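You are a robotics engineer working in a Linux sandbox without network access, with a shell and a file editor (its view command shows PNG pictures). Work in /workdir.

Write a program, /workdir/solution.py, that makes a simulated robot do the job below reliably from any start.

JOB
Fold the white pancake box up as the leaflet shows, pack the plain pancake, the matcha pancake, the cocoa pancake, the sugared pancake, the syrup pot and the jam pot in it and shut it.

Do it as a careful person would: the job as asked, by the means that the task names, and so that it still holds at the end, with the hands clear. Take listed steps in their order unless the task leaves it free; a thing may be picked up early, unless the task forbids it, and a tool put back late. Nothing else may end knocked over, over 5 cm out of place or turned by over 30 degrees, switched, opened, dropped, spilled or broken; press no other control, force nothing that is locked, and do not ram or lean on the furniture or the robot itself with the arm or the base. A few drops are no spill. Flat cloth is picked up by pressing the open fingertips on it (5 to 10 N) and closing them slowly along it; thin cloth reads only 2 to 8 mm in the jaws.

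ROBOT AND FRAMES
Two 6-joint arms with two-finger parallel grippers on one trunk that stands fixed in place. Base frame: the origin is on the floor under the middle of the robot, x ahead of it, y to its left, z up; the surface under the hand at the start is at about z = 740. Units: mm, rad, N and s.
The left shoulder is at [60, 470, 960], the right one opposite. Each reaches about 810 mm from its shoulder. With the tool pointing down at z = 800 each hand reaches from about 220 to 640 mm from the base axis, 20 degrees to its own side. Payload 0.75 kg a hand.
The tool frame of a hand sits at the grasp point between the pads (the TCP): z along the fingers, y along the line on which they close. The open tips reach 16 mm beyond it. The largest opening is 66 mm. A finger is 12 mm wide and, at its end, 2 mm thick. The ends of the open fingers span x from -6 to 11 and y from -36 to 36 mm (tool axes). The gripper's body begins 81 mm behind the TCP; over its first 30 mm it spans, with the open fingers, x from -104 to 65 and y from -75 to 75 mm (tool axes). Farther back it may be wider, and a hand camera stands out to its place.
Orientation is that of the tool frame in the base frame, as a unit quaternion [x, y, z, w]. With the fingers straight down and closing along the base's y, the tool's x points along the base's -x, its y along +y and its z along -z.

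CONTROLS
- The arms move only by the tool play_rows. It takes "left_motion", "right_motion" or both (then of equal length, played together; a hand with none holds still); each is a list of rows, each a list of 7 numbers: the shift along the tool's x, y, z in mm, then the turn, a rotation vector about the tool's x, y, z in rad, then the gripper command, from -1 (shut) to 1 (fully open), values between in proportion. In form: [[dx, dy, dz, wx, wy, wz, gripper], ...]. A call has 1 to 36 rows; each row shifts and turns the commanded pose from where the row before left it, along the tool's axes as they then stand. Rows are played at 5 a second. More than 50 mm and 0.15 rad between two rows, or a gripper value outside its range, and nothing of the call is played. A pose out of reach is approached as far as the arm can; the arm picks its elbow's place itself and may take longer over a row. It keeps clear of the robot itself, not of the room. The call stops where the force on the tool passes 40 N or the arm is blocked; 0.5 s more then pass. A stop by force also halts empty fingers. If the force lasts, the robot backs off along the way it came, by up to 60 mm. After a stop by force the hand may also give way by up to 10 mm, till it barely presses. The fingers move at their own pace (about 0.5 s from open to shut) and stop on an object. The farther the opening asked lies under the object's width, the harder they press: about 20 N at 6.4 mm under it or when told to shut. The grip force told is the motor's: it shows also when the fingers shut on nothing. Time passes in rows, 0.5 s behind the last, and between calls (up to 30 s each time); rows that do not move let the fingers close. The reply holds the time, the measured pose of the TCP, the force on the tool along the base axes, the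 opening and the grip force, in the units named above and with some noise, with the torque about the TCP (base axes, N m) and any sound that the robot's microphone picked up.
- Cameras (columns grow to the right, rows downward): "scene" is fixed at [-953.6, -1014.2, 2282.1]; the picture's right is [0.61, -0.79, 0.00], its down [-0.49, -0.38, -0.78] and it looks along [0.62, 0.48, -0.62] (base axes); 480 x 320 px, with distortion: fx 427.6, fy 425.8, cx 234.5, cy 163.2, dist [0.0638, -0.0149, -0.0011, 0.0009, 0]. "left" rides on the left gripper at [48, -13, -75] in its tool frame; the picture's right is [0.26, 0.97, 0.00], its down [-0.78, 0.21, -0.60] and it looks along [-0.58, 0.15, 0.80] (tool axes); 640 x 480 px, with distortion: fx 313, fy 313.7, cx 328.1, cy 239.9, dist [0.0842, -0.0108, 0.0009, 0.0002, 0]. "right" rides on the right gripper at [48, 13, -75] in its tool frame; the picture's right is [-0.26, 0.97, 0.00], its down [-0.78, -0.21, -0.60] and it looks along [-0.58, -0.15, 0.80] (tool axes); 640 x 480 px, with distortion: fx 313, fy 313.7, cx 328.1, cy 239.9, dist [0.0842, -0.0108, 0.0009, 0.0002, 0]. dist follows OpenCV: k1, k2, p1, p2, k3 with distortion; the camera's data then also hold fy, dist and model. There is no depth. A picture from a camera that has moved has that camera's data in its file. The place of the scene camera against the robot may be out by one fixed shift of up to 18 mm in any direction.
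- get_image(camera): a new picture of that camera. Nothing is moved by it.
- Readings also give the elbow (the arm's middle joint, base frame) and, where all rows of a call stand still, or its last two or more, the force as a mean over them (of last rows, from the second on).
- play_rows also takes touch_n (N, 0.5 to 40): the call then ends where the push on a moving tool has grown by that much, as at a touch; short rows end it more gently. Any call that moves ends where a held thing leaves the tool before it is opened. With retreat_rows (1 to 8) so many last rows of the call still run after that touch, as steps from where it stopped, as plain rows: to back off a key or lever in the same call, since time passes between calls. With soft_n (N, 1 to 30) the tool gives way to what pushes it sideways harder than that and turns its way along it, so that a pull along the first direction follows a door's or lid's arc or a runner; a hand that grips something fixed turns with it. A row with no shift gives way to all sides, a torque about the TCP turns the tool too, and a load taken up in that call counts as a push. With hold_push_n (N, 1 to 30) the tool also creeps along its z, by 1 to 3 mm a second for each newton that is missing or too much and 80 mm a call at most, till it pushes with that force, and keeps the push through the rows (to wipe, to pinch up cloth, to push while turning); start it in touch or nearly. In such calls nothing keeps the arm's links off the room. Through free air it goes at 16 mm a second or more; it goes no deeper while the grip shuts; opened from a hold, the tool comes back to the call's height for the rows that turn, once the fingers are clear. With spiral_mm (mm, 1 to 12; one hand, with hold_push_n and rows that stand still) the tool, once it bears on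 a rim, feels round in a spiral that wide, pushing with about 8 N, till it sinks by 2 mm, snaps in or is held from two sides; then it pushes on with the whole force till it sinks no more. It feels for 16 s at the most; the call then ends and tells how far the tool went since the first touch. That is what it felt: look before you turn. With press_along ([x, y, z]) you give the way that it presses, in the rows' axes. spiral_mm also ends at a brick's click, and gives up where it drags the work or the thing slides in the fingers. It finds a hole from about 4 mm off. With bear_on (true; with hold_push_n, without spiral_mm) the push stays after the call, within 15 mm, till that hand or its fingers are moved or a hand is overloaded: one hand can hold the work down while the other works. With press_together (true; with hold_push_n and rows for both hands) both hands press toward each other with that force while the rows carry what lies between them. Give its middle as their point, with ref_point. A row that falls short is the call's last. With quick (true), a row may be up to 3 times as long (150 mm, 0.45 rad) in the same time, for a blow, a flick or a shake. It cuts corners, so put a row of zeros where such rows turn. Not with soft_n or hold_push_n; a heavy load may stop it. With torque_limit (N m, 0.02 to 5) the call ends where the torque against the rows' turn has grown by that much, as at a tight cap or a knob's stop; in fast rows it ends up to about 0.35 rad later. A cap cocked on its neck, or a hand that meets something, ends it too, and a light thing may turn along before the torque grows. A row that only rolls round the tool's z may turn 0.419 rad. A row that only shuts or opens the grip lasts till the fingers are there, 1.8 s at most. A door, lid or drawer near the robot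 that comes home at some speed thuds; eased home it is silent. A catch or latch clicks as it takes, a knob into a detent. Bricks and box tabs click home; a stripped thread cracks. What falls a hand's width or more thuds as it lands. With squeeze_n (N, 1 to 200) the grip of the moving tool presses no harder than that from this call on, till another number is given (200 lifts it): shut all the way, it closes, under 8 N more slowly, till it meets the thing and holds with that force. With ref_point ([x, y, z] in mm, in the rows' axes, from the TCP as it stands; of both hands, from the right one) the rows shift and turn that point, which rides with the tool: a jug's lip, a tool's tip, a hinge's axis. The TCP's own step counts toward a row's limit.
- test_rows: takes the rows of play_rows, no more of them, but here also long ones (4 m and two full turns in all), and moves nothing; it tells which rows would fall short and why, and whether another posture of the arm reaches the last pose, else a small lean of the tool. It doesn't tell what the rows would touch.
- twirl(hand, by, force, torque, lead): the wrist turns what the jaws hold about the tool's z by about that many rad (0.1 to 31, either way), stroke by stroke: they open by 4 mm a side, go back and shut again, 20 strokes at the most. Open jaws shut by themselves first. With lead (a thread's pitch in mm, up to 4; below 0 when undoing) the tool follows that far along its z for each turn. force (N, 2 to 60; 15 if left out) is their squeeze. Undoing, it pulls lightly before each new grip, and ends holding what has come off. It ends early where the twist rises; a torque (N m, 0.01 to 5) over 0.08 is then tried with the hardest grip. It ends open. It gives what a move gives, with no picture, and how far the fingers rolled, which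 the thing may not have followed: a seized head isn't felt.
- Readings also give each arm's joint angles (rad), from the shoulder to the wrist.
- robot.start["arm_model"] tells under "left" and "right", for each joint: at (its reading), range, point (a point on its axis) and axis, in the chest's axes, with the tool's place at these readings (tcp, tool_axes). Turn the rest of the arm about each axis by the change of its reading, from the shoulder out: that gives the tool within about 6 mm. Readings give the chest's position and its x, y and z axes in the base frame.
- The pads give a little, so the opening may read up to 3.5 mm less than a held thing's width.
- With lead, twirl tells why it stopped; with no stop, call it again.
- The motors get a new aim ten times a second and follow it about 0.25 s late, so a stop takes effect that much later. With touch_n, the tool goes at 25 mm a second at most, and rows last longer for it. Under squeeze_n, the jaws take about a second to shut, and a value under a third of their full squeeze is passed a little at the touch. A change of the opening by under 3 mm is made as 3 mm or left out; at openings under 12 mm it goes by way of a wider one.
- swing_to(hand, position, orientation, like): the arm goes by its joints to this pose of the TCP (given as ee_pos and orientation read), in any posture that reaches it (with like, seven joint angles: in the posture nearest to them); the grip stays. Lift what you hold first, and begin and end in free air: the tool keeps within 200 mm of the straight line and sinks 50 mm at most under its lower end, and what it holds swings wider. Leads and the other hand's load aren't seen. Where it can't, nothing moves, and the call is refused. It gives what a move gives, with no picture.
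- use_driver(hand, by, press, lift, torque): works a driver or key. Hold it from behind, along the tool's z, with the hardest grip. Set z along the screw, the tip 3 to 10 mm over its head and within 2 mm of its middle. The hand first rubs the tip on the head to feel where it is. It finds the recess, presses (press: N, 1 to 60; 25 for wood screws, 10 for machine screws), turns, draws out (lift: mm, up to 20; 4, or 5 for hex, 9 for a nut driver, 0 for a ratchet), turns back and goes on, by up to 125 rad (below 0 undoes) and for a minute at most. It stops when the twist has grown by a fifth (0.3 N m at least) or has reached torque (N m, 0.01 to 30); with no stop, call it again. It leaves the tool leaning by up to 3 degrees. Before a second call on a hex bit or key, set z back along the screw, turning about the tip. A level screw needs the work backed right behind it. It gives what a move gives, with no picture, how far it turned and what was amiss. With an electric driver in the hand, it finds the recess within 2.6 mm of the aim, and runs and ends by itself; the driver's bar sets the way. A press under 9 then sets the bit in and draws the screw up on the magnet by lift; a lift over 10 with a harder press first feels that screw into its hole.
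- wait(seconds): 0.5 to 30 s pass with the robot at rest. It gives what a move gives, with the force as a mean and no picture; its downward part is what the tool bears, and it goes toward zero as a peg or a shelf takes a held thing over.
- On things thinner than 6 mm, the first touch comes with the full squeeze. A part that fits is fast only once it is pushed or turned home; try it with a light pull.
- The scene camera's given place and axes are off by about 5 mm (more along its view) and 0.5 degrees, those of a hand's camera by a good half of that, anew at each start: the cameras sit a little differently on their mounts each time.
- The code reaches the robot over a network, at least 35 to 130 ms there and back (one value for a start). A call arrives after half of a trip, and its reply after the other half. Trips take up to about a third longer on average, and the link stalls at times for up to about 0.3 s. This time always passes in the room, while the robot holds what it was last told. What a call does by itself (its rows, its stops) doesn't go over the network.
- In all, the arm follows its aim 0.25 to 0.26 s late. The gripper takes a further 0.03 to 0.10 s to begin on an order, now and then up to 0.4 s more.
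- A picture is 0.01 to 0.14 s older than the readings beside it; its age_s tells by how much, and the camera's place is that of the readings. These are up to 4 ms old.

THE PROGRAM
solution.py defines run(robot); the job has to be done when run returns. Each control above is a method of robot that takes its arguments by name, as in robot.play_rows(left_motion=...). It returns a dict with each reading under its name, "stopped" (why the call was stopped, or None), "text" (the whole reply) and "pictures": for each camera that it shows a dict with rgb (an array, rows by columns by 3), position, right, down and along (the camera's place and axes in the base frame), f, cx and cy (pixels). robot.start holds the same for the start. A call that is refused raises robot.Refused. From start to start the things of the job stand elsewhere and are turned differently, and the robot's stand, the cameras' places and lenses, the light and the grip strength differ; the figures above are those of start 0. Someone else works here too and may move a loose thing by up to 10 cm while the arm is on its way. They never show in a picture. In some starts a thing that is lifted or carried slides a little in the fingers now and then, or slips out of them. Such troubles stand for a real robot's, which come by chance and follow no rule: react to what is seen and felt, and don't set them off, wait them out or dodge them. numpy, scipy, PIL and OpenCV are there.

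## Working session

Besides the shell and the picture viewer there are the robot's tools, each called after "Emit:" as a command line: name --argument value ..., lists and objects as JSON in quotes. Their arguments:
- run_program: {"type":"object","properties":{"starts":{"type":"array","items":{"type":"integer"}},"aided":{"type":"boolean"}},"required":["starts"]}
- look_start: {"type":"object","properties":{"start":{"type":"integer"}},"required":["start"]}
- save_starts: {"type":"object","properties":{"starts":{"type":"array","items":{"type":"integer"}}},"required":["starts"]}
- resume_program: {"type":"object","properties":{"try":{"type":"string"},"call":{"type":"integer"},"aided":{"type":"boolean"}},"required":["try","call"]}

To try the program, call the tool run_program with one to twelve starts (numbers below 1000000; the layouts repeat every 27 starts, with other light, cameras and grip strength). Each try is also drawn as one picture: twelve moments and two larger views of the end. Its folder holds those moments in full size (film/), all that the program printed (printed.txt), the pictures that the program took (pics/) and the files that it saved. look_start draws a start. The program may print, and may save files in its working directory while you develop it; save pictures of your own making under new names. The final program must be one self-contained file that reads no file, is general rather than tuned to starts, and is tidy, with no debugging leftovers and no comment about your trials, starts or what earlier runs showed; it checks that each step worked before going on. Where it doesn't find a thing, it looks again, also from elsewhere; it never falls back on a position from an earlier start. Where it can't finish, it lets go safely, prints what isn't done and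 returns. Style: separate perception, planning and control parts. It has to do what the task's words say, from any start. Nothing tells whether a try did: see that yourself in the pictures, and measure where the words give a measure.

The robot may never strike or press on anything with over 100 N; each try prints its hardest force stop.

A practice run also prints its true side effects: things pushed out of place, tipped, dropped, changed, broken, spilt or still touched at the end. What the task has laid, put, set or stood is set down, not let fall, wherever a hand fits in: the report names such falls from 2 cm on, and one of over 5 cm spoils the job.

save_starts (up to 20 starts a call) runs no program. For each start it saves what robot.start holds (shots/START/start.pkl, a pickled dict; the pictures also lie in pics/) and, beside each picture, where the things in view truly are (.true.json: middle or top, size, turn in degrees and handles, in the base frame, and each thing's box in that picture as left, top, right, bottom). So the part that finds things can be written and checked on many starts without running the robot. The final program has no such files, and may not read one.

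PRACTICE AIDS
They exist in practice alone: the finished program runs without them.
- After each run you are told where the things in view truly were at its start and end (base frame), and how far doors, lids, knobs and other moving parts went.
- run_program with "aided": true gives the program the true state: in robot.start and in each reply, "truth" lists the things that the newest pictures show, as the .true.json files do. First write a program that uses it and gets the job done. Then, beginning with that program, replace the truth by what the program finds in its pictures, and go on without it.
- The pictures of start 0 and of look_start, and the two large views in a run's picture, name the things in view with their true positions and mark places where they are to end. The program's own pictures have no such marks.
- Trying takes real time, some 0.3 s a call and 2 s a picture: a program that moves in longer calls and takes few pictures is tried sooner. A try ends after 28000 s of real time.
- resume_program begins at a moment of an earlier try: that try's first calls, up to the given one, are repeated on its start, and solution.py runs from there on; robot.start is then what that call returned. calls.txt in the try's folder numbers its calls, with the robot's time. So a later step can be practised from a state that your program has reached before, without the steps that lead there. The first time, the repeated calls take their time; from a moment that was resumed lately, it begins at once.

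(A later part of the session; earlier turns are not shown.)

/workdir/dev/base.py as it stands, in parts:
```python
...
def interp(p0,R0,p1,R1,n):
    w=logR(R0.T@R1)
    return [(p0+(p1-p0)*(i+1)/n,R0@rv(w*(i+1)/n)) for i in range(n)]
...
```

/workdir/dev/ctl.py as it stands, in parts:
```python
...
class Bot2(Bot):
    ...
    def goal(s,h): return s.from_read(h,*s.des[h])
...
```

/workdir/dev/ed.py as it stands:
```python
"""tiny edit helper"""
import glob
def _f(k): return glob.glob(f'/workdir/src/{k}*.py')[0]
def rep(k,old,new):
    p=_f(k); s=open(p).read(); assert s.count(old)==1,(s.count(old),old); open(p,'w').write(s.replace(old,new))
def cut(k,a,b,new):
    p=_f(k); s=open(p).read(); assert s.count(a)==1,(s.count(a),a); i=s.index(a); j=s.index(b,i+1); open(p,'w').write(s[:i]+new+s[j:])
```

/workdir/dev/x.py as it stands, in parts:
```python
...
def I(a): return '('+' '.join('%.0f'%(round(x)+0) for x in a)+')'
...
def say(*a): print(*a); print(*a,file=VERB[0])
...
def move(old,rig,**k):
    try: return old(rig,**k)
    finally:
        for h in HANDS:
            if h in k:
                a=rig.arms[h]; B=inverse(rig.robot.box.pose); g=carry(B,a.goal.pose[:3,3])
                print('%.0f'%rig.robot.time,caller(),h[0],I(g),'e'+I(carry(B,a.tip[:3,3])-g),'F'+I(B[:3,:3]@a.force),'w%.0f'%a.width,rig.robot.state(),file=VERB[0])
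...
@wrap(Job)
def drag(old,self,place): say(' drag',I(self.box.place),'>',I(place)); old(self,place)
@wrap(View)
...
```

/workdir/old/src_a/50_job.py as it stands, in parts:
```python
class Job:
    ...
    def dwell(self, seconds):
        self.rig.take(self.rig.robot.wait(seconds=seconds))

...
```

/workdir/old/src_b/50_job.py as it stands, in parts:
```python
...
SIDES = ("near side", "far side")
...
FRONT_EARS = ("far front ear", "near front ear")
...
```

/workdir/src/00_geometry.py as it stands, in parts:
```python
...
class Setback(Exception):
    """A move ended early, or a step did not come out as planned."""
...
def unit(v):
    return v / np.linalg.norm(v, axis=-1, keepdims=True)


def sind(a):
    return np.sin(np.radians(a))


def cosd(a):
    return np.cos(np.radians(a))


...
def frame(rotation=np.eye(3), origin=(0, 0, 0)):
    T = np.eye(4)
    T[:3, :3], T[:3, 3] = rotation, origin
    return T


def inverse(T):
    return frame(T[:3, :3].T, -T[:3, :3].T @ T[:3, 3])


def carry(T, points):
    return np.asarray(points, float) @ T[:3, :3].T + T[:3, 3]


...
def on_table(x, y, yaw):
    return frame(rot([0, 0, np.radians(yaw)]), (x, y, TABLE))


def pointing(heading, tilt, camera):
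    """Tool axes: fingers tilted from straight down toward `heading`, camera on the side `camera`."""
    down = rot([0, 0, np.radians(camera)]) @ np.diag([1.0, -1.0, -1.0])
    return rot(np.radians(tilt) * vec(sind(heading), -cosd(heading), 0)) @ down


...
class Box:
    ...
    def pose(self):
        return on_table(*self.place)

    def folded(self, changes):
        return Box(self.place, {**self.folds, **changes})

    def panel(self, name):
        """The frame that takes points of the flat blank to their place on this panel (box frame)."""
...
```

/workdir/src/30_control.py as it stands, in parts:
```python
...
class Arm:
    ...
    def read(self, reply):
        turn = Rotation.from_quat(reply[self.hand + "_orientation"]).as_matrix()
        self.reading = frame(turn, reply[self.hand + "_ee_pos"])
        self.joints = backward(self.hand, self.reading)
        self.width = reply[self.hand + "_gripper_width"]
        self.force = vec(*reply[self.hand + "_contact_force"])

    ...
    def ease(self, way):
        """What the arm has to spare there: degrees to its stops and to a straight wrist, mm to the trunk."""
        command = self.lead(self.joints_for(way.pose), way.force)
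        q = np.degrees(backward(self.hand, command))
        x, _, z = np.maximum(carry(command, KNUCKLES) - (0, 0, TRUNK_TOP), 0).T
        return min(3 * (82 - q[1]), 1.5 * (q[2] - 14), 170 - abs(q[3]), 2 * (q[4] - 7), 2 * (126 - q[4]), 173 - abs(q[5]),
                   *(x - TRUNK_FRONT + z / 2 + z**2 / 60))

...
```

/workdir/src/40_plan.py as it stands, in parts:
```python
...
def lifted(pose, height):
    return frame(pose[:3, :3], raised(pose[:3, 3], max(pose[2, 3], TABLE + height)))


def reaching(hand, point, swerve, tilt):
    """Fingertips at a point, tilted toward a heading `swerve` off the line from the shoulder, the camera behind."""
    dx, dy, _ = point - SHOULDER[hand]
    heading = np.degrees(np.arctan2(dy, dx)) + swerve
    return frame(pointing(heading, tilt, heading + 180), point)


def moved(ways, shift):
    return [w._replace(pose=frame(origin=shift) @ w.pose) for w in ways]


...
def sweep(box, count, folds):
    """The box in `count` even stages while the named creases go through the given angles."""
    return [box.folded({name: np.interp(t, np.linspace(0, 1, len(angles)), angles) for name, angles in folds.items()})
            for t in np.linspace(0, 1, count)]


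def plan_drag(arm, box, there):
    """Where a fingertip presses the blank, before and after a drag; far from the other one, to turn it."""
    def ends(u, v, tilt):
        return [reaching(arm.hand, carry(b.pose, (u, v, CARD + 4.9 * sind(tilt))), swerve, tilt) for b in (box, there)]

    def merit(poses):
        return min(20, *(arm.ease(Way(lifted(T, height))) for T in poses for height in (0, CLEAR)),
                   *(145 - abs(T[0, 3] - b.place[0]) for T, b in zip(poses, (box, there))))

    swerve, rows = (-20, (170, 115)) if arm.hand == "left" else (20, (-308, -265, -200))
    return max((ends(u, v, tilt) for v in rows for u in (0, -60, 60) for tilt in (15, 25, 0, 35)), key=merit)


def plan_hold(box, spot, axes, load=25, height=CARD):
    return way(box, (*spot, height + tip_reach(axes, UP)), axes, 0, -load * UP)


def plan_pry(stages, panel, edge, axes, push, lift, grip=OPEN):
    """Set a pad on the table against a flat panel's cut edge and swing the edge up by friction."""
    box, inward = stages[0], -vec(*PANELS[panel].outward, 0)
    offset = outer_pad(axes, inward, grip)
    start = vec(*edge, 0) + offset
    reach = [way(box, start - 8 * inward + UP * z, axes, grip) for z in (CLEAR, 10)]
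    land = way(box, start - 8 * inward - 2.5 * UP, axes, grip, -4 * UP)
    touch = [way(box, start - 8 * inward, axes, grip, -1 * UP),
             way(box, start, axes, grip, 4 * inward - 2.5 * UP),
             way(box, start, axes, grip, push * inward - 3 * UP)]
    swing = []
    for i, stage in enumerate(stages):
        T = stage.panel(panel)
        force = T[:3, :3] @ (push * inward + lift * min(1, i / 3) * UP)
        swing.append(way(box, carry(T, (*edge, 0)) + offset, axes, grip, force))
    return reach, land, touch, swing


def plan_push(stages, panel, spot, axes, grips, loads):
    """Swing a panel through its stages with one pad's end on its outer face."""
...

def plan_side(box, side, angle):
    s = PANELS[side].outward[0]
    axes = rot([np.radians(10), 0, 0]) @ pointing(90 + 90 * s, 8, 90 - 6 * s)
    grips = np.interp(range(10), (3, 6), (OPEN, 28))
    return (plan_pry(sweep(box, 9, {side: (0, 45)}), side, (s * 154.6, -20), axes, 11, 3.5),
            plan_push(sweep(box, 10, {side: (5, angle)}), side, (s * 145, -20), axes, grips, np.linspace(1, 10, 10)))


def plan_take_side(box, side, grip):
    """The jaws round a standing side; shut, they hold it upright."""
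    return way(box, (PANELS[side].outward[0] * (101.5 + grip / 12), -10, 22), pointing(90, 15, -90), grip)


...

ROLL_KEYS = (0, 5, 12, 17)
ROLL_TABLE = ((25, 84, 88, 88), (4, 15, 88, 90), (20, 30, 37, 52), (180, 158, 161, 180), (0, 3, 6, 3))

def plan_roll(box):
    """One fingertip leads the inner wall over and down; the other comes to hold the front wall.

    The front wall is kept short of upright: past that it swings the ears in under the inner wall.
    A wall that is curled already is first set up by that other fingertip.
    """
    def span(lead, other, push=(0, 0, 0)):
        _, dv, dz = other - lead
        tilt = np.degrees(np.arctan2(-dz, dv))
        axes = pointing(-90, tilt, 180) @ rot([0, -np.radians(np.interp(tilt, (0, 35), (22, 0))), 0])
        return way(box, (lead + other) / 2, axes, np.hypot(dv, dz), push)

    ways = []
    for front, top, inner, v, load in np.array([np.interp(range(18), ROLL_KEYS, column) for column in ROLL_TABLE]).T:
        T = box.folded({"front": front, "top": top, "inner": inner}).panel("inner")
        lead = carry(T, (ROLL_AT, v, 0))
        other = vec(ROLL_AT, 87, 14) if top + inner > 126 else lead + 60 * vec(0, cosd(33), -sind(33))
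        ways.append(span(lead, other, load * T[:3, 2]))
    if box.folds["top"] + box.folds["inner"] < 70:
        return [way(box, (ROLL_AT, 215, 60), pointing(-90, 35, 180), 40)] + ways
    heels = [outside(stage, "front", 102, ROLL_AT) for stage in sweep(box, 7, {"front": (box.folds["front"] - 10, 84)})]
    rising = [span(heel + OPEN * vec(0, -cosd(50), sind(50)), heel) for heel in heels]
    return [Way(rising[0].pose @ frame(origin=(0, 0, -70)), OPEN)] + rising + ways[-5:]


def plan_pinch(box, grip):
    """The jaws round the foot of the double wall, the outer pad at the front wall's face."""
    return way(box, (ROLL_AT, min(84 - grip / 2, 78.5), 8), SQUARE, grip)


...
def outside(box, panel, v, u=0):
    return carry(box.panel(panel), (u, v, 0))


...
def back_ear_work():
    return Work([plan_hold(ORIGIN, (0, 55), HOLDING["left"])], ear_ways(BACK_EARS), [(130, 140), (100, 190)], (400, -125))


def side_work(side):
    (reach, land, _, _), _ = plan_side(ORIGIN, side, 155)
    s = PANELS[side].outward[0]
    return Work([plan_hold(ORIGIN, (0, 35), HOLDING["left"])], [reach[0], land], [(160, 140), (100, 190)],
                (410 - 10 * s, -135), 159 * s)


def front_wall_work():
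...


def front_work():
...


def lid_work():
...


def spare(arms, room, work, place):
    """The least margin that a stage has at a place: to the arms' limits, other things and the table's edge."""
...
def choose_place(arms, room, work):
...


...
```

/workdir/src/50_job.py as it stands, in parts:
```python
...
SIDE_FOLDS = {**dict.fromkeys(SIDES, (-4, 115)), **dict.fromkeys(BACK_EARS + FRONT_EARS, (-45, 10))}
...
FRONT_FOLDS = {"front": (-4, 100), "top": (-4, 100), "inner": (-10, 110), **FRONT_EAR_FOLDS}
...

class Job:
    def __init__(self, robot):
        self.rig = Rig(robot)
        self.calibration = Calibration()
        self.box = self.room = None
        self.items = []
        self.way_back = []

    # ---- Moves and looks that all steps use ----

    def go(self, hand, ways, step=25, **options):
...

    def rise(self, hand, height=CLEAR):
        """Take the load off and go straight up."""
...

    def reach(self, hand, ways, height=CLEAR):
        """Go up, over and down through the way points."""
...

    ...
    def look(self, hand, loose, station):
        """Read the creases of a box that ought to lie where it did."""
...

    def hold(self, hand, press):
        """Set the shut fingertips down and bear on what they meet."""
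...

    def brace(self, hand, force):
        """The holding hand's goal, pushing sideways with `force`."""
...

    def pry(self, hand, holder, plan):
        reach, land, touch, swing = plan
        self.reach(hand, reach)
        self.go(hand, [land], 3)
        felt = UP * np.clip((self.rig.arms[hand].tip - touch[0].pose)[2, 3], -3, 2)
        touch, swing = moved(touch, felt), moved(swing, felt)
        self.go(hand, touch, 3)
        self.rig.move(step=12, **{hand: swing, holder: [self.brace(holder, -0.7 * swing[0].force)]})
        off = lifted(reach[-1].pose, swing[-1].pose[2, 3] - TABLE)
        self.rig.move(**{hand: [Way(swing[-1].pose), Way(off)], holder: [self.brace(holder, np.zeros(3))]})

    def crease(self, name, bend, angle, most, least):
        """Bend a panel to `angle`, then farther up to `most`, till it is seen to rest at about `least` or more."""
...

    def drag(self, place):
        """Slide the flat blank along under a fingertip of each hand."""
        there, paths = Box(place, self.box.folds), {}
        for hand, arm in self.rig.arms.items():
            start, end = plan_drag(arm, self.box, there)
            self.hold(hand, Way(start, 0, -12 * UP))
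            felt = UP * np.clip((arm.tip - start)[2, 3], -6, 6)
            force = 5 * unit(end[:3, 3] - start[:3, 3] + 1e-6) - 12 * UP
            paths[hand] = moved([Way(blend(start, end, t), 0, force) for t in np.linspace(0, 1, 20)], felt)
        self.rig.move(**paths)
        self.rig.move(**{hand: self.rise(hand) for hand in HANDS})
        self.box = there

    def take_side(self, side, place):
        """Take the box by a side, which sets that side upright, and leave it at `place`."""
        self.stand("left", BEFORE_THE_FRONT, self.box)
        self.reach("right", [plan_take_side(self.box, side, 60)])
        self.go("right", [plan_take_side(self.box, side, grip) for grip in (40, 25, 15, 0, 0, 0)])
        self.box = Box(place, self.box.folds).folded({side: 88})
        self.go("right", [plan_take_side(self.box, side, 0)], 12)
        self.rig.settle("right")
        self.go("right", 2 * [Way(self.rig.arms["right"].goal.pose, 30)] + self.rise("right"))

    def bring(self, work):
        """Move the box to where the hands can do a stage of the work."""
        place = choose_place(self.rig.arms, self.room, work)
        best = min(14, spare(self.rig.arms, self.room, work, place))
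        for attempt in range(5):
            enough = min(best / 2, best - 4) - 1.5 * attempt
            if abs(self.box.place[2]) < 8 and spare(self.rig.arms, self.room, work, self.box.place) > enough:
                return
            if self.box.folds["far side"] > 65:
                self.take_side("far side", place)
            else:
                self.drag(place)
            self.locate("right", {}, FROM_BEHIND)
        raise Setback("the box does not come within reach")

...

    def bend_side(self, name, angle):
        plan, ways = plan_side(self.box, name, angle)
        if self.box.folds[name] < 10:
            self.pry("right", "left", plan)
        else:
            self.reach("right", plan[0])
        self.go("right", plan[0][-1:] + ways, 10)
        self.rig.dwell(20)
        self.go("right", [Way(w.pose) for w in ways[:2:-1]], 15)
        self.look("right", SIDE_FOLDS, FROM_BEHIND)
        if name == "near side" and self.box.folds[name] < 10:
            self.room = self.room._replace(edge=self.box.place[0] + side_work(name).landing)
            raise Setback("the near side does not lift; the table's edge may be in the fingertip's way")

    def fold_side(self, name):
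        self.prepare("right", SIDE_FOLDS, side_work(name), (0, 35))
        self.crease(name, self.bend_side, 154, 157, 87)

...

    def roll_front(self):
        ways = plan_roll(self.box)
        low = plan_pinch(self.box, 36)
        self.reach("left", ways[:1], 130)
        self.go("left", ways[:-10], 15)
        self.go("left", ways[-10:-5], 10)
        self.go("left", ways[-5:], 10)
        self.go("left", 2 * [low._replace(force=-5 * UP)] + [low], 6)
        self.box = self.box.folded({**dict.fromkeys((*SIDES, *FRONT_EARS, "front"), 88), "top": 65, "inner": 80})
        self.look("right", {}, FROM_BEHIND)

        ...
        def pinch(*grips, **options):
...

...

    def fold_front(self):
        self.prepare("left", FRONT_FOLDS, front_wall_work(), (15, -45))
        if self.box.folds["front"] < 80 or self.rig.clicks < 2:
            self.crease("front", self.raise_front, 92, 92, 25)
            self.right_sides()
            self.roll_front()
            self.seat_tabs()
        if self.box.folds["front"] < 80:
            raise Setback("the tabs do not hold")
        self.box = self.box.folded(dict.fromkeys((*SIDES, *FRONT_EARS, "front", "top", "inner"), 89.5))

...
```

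Emit:
resume_program --try "067_start3" --call 79 --aided true

```text
start 3: the program ran to its end; ended at 619 s after 195 calls; force stops 0; side effects: pancake box is still touched; picture: runs/070_start3/film.png
truly, at the start (base frame, mm): white pancake box middle [466.0, -124.0, 741.0], turned 180.0 degrees; plain pancake middle [448.0, 315.0, 756.0], turned -10.0 degrees; white pancake box inside top [466.0, -126.0, 743.0], turned 180.0 degrees; matcha pancake middle [364.0, 330.0, 756.0], turned 70.0 degrees; cocoa pancake middle [432.0, 226.0, 756.0], turned 150.0 degrees; sugared pancake middle [348.0, 242.0, 756.0], turned -130.0 degrees; syrup pot middle [416.0, 138.0, 756.0], turned 170.0 degrees; jam pot middle [331.0, 153.0, 756.0], turned 170.0 degrees; white pancake box right front ear middle [339.0, -16.0, 741.0], turned to -0.0 degrees (shut 90.0, open 0.0); white pancake box right side middle [338.0, -124.0, 741.0], turned to 0.0 degrees (shut 90.0, open 0.0); white pancake box front wall middle [467.0, -16.0, 741.0], turned to -0.0 degrees (shut 90.0, open 0.0); white pancake box wall top middle [467.0, 14.0, 741.0], turned to -0.0 degrees (shut 90.0, open 0.0); white pancake box inner wall middle [467.0, 43.0, 741.0], turned to -0.0 degrees (shut 90.0, open 0.0); white pancake box right back ear middle [338.0, -231.0, 741.0], turned to 0.0 degrees (shut 90.0, open 0.0); steel tray middle [390.0, 232.0, 746.0], turned 170.0 degrees; white pancake box back wall middle [466.0, -233.0, 741.0], turned to -0.0 degrees (shut 90.0, open 0.0)
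truly, at the end (base frame, mm): white pancake box middle [435.0, -121.0, 741.0], turned -178.0 degrees; plain pancake middle [447.0, 318.0, 756.0], turned -10.0 degrees; matcha pancake middle [363.0, 333.0, 756.0], turned 70.0 degrees; cocoa pancake middle [431.0, 229.0, 756.0], turned 150.0 degrees; sugared pancake middle [347.0, 244.0, 756.0], turned -130.0 degrees; syrup pot middle [416.0, 141.0, 756.0], turned 170.0 degrees; jam pot middle [331.0, 156.0, 756.0], turned 170.0 degrees; white pancake box right side middle [307.0, -126.0, 742.0], turned to 0.0 degrees (shut 90.0, open 0.0); white pancake box front wall middle [431.0, -13.0, 742.0], turned to 0.1 degrees (shut 90.0, open 0.0); white pancake box right back ear middle [311.0, -234.0, 742.0], turned to 0.2 degrees (shut 90.0, open 0.0); white pancake box left side middle [537.0, -117.0, 768.0], turned to 87.7 degrees (shut 90.0, open 0.0); white pancake box right front ear middle [303.0, -19.0, 742.0], turned to 0.1 degrees (shut 90.0, open 0.0); white pancake box inner wall middle [429.0, 46.0, 742.0], turned to 0.0 degrees (shut 90.0, open 0.0); white pancake box back wall middle [439.0, -230.0, 741.0], turned to 0.0 degrees (shut 90.0, open 0.0); white pancake box left back ear middle [548.0, -224.0, 768.0], turned to -13.7 degrees (shut 90.0, open 0.0); white pancake box right lid wing middle [326.0, -340.0, 742.0], turned to 0.0 degrees (shut 90.0, open 0.0)
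truly, parts that move: white pancake box right front ear turns from 90 (shut) to 0 (open) degrees: -0 at the start, -0 to 0.1 on the way, 0.1 at the end; white pancake box right side turns from 90 (shut) to 0 (open) degrees: 0 at the start, 0 to 13.1 on the way, 0 at the end; white pancake box front wall turns from 90 (shut) to 0 (open) degrees: -0 at the start, -0 to 0.1 on the way, 0.1 at the end; white pancake box wall top turns from 90 (shut) to 0 (open) degrees: -0 at the start, -0 to -0 on the way, -0 at the end; white pancake box inner wall turns from 90 (shut) to 0 (open) degrees: -0 at the start, -0 to -0 on the way, 0 at the end; white pancake box right back ear turns from 90 (shut) to 0 (open) degrees: 0 at the start, 0 to 0.2 on the way, 0.2 at the end; white pancake box back wall turns from 90 (shut) to 0 (open) degrees: -0 at the start, -0.1 to -0 on the way, 0 at the end; white pancake box left side turns from 90 (shut) to 0 (open) degrees: 87.8 at the start, 87.5 to 89.8 on the way, 87.7 at the end
```

```bash
cd /workdir; dev/lg 1 'calib|odd' | cut -c1-190
```

```text
== 070_start3
reset 2
reset 5
A 12.6/-0.4 11.4/-0.3 12.7/-0.2 11.5/0.0 12.6/-0.3 11.8/0.1 11.2/-0.1
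B 13.0/-0.7 11.7/0.6 12.1/-0.4 12.8/-0.3 12.1/0.0 12.0/0.5 11.3/-0.8
C 0.0/-0.7 0.0/-0.7 0.0/-0.9 0.0/-1.0 0.0/-0.9 0.0/-0.3 0.0/-0.4
D 11.3/-0.2 12.6/0.0 13.1/-0.4 12.6/-0.1 12.7/0.2 12.8/0.2 11.6/-0.5
```

```bash
cd /workdir/dev; python3 - <<'E'
from ed import *
cut('40','def plan_drag(','def plan_hold(','''def plan_drag(arm, start, end):
    """The frames of a fingertip that presses the blank near one of its ends and slides it from place to place."""
    def poses(u, v, tilt, places):
        return [reaching(arm.hand, carry(on_table(*place), (u, v, CARD + 4.9 * sind(tilt))), swerve, tilt)
                for place in places]

    def merit(spot):
        ends = poses(*spot, (start, end))
        return min(20, *(arm.ease(Way(lifted(T, height))) for T in ends for height in (0, CLEAR)),
                   *(145 - abs(T[0, 3] - place[0]) for T, place in zip(ends, (start, end))))

    swerve, rows = (-20, (170, 115)) if arm.hand == "left" else (20, (-308, -265, -200))
    spots = [(u, v, tilt) for v in rows for u in (0, -60, 60) for tilt in (15, 25, 0, 35)]
    return poses(*max(spots, key=merit), np.linspace(start, end, 20))


''')
cut('40','def plan_side(','def plan_take_side(','''def plan_side(box, side, angle):
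    """Pry with the pad square to the edge, as its corner would slip; then push, leaning away from the other hand."""
    s = PANELS[side].outward[0]
    square = pointing(90 + 90 * s, 6, 90)
    leaning = rot([np.radians(10), 0, 0]) @ pointing(90 + 90 * s, 8, 90 - 6 * s)
    grips = np.interp(range(10), (3, 6), (OPEN, 28))
    return (plan_pry(sweep(box, 9, {side: (0, 45)}), side, (s * 154.6, -10), square, 9, 3),
            plan_push(sweep(box, 10, {side: (5, angle)}), side, (s * 145, -20), leaning, grips, np.linspace(1, 10, 10)))


''')
rep('40','push * inward - 3 * UP)]','push * inward - 4 * UP)]')
cut('40','ROLL_KEYS = (0','def plan_pinch(','''def plan_roll(box):
    """One fingertip leads the inner wall over and down; the other comes to hold the front wall.

    At first it pushes close to the creases, or only the outer one of the two would bend.
    A wall that is curled already is first set up by that other fingertip.
    """
    def span(lead, other, push=(0, 0, 0)):
        _, dv, dz = other - lead
        tilt = np.degrees(np.arctan2(-dz, dv))
        axes = pointing(-90, tilt, 180) @ rot([0, -np.radians(np.interp(tilt, (0, 35), (22, 0))), 0])
        return way(box, (lead + other) / 2, axes, np.hypot(dv, dz), push)

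    ways = []
    columns = (25, 84, 88, 88), (4, 15, 88, 90), (20, 30, 37, 52), (180, 157, 160, 180), (0, 3, 6, 3)
    for front, top, inner, v, load in zip(*(np.interp(range(18), (0, 5, 12, 17), keys) for keys in columns)):
        T = box.folded({"front": front, "top": top, "inner": inner}).panel("inner")
        lead = carry(T, (ROLL_AT, v, 0))
        other = vec(ROLL_AT, 87, 14) if top + inner > 126 else lead + 60 * vec(0, cosd(33), -sind(33))
        ways.append(span(lead, other, load * T[:3, 2]))
    if box.folds["top"] + box.folds["inner"] < 70:
        return [way(box, (ROLL_AT, 215, 60), pointing(-90, 35, 180), 40)] + ways
    heels = [outside(stage, "front", 102, ROLL_AT) for stage in sweep(box, 7, {"front": (box.folds["front"] - 10, 84)})]
    rising = [span(heel + OPEN * vec(0, -cosd(50), sind(50)), heel) for heel in heels]
    return [Way(rising[0].pose @ frame(origin=(0, 0, -70)), OPEN)] + rising + ways[-5:]


''')
cut('50','    def drag(','    def take_side(','''    def drag(self, place, hands):
        """Slide the flat blank along under the fingertips."""
        paths = {}
        for hand in hands:
            arm = self.rig.arms[hand]
            poses = plan_drag(arm, self.box.place, place)
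            self.hold(hand, Way(poses[0], 0, -12 * UP))
            felt = UP * np.clip((arm.tip - poses[0])[2, 3], -6, 6)
            force = 5 * unit((poses[-1] - poses[0])[:3, 3] + 1e-6) - 14 * UP
            paths[hand] = moved([Way(pose, 0, force) for pose in poses], felt)
        self.rig.move(**paths)
        self.rig.move(**{hand: self.rise(hand) for hand in hands})
        self.box = Box(place, self.box.folds)

''')
rep('50','''        for attempt in range(5):
            enough = min(best / 2, best - 4) - 1.5 * attempt
            if abs(self.box.place[2]) < 8 and''','''        for attempt in range(6):
            x, y, yaw = self.box.place
            enough = min(best / 2, best - 4) - attempt
            if abs(yaw) < 8 and''')
rep('50','''            else:
                self.drag(place)
''','''            elif abs(yaw) > 10:  # pressed at both ends, the blank would hardly turn
                self.drag((x, min(y, place[1]), 0), ("right",))
            else:
                self.drag(place, HANDS)
''')
rep('50','''    def pry(self, hand, holder, plan):
''','''    def pry(self, hand, holder, plan):
        """Lift a flat panel's edge. Tells whether there was table under the fingertip."""
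''')
rep('50','''holder: [self.brace(holder, np.zeros(3))]})
''','''holder: [self.brace(holder, np.zeros(3))]})
        return felt[2] > -2
''')
cut('50','    def bend_side(','    def fold_side(','''    def bend_side(self, name, angle):
        (plan, ways), landed = plan_side(self.box, name, angle), True
        if self.box.folds[name] < 10:
            landed = self.pry("right", "left", plan)
        else:
            self.reach("right", plan[0])
        self.go("right", plan[0][-1:] + ways, 10)
        self.rig.dwell(20)
        self.go("right", [Way(w.pose) for w in ways[:2:-1]], 15)
        self.look("right", SIDE_FOLDS, FROM_BEHIND)
        if name == "near side" and self.box.folds[name] < 10 and not landed:
            self.room = self.room._replace(edge=self.box.place[0] + side_work(name).landing)
            raise Setback("the table's edge is in the fingertip's way")

''')
cut('50','    def roll_front(','    def fold_front(','''    def pinch(self, *grips, **options):
        self.go("left", [plan_pinch(self.box, grip) for grip in grips], **options)

    def roll_front(self):
        """Roll the wall over the ears and pinch it shut; the jaws then tell just where it stands."""
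        arm, ways = self.rig.arms["left"], plan_roll(self.box)
        self.reach("left", ways[:1], 130)
        for first, last in ((0, -12), (-12, -9), (-9, -5), (-5, None)):
            self.go("left", ways[first:last], 10)
        low = plan_pinch(self.box, 36)
        self.go("left", 2 * [low._replace(force=-5 * UP)] + [low], 6)
        self.pinch(30, 24, 18, 12, 6, 0, 0)
        for force in 3 * (12, -20, 0):  # rocking it works loose tabs that stick on the base
            if arm.width > 10.5 or arm.goal.force.any():
                self.go("left", [plan_pinch(self.box, 0)._replace(force=force * UP)])
        if not 4 < arm.width < 10.5:
            raise Setback("the inner wall does not come down")
        off = carry(inverse(self.box.pose), arm.tip[:3, 3])[1] - 78.1
        self.box = Box(self.box.place + off * self.box.pose[:3, 1], {**self.box.folds, **FRONT_DONE})

    def seat_tabs(self):
        """One hand pinches the tabs over their slots, the other one presses on the ridge of the double wall."""
        def press(load):
            return plan_hold(self.box, (40, 79), ON_THE_RIDGE, load, 56)

        self.hold("right", press(8))
        for load in (26, 28, 30, 32, 32):
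            self.pinch(0, 0, 0, 0)
            self.pinch(0, 0, squeeze=6)
            self.go("right", [press(load)])
            self.pinch(13, 13, 13, squeeze=200)
            if self.rig.arms["right"].tip[2, 3] < TABLE + 48:
                self.look("right", {}, FROM_BEHIND)
                self.hold("right", press(5))
            if self.rig.clicks >= 2:
                break
            self.go("right", [press(5)])
        else:
            raise Setback("the tabs do not click")
        self.pinch(36, 36)
        self.go("right", [press(28)])
        self.rig.dwell(15)
        self.look("right", {"front": (40, 100)}, FROM_BEHIND)

''')
rep('50','''self.box.folded(dict.fromkeys((*SIDES, *FRONT_EARS, "front", "top", "inner"), 89.5))''','self.box.folded(FRONT_DONE)')
rep('50','''

class Job:''','''FRONT_DONE = dict.fromkeys(FRONT_FOLDS, 89.5)


class Job:''')
s=open('x.py').read().replace("def drag(old,self,place): say(' drag',I(self.box.place),'>',I(place)); old(self,place)","def drag(old,self,place,h): say(' drag',I(self.box.place),'>',I(place),len(h)); old(self,place,h)"); open('x.py','w').write(s)
E
cat > t15.py <<'E'
from x import *
st=pickle.load(open(glob.glob('/workdir/shots/*/start.pkl')[0],'rb'))
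arms={h:Arm(h,st) for h in HANDS}; room=Room(150,np.zeros((0,2)))
if __name__=='__main__':
  for n,w in [('far',side_work('far side')),('near',side_work('near side')),('be',back_ear_work()),('front',front_work()),('wall',front_wall_work()),('lid',lid_work())]:
    p=choose_place(arms,room,w); print(n,p,[round(spare(arms,room,w,p+(d,0,0))) for d in (-24,-16,-8,0,8,16,24)],[round(spare(arms,room,w,p+(0,d,0))) for d in (-16,16)])
E
python3 t15.py | head -2; sed -n 8,16p ../src/50_job.py; cd ..; dev/stub end False
```

```text
far [ 392. -135.    0.] [38, 33, 26, 19, 10, -3, -7] [20, 6]
near [ 420. -135.    0.] [1, 9, 17, 17, 12, 8, 2] [5, 18]
SIDE_FOLDS = {**dict.fromkeys(SIDES, (-4, 115)), **dict.fromkeys(BACK_EARS + FRONT_EARS, (-45, 10))}
BACK_EAR_FOLDS = {**dict.fromkeys(SIDES, (50, 115)), **dict.fromkeys(BACK_EARS, (-45, 125))}
FRONT_EAR_FOLDS = {**dict.fromkeys(SIDES, (50, 115)), **dict.fromkeys(FRONT_EARS, (-45, 125))}
FRONT_FOLDS = {"front": (-4, 100), "top": (-4, 100), "inner": (-10, 110), **FRONT_EAR_FOLDS}
LID_FOLDS = {"back": (-4, 96), "lid": (-10, 100), "flap": (-50, 100), **dict.fromkeys(WINGS, (-20, 115))}
FRONT_DONE = dict.fromkeys(FRONT_FOLDS, 89.5)


class Job:
```

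```bash
cd /workdir/dev; python3 - <<'E'
from ed import *
rep('40','(410 - 10 * s, -135)','(406 - 14 * s, -135)')
E
python3 -c "import x"
```

```text
(no output)
```

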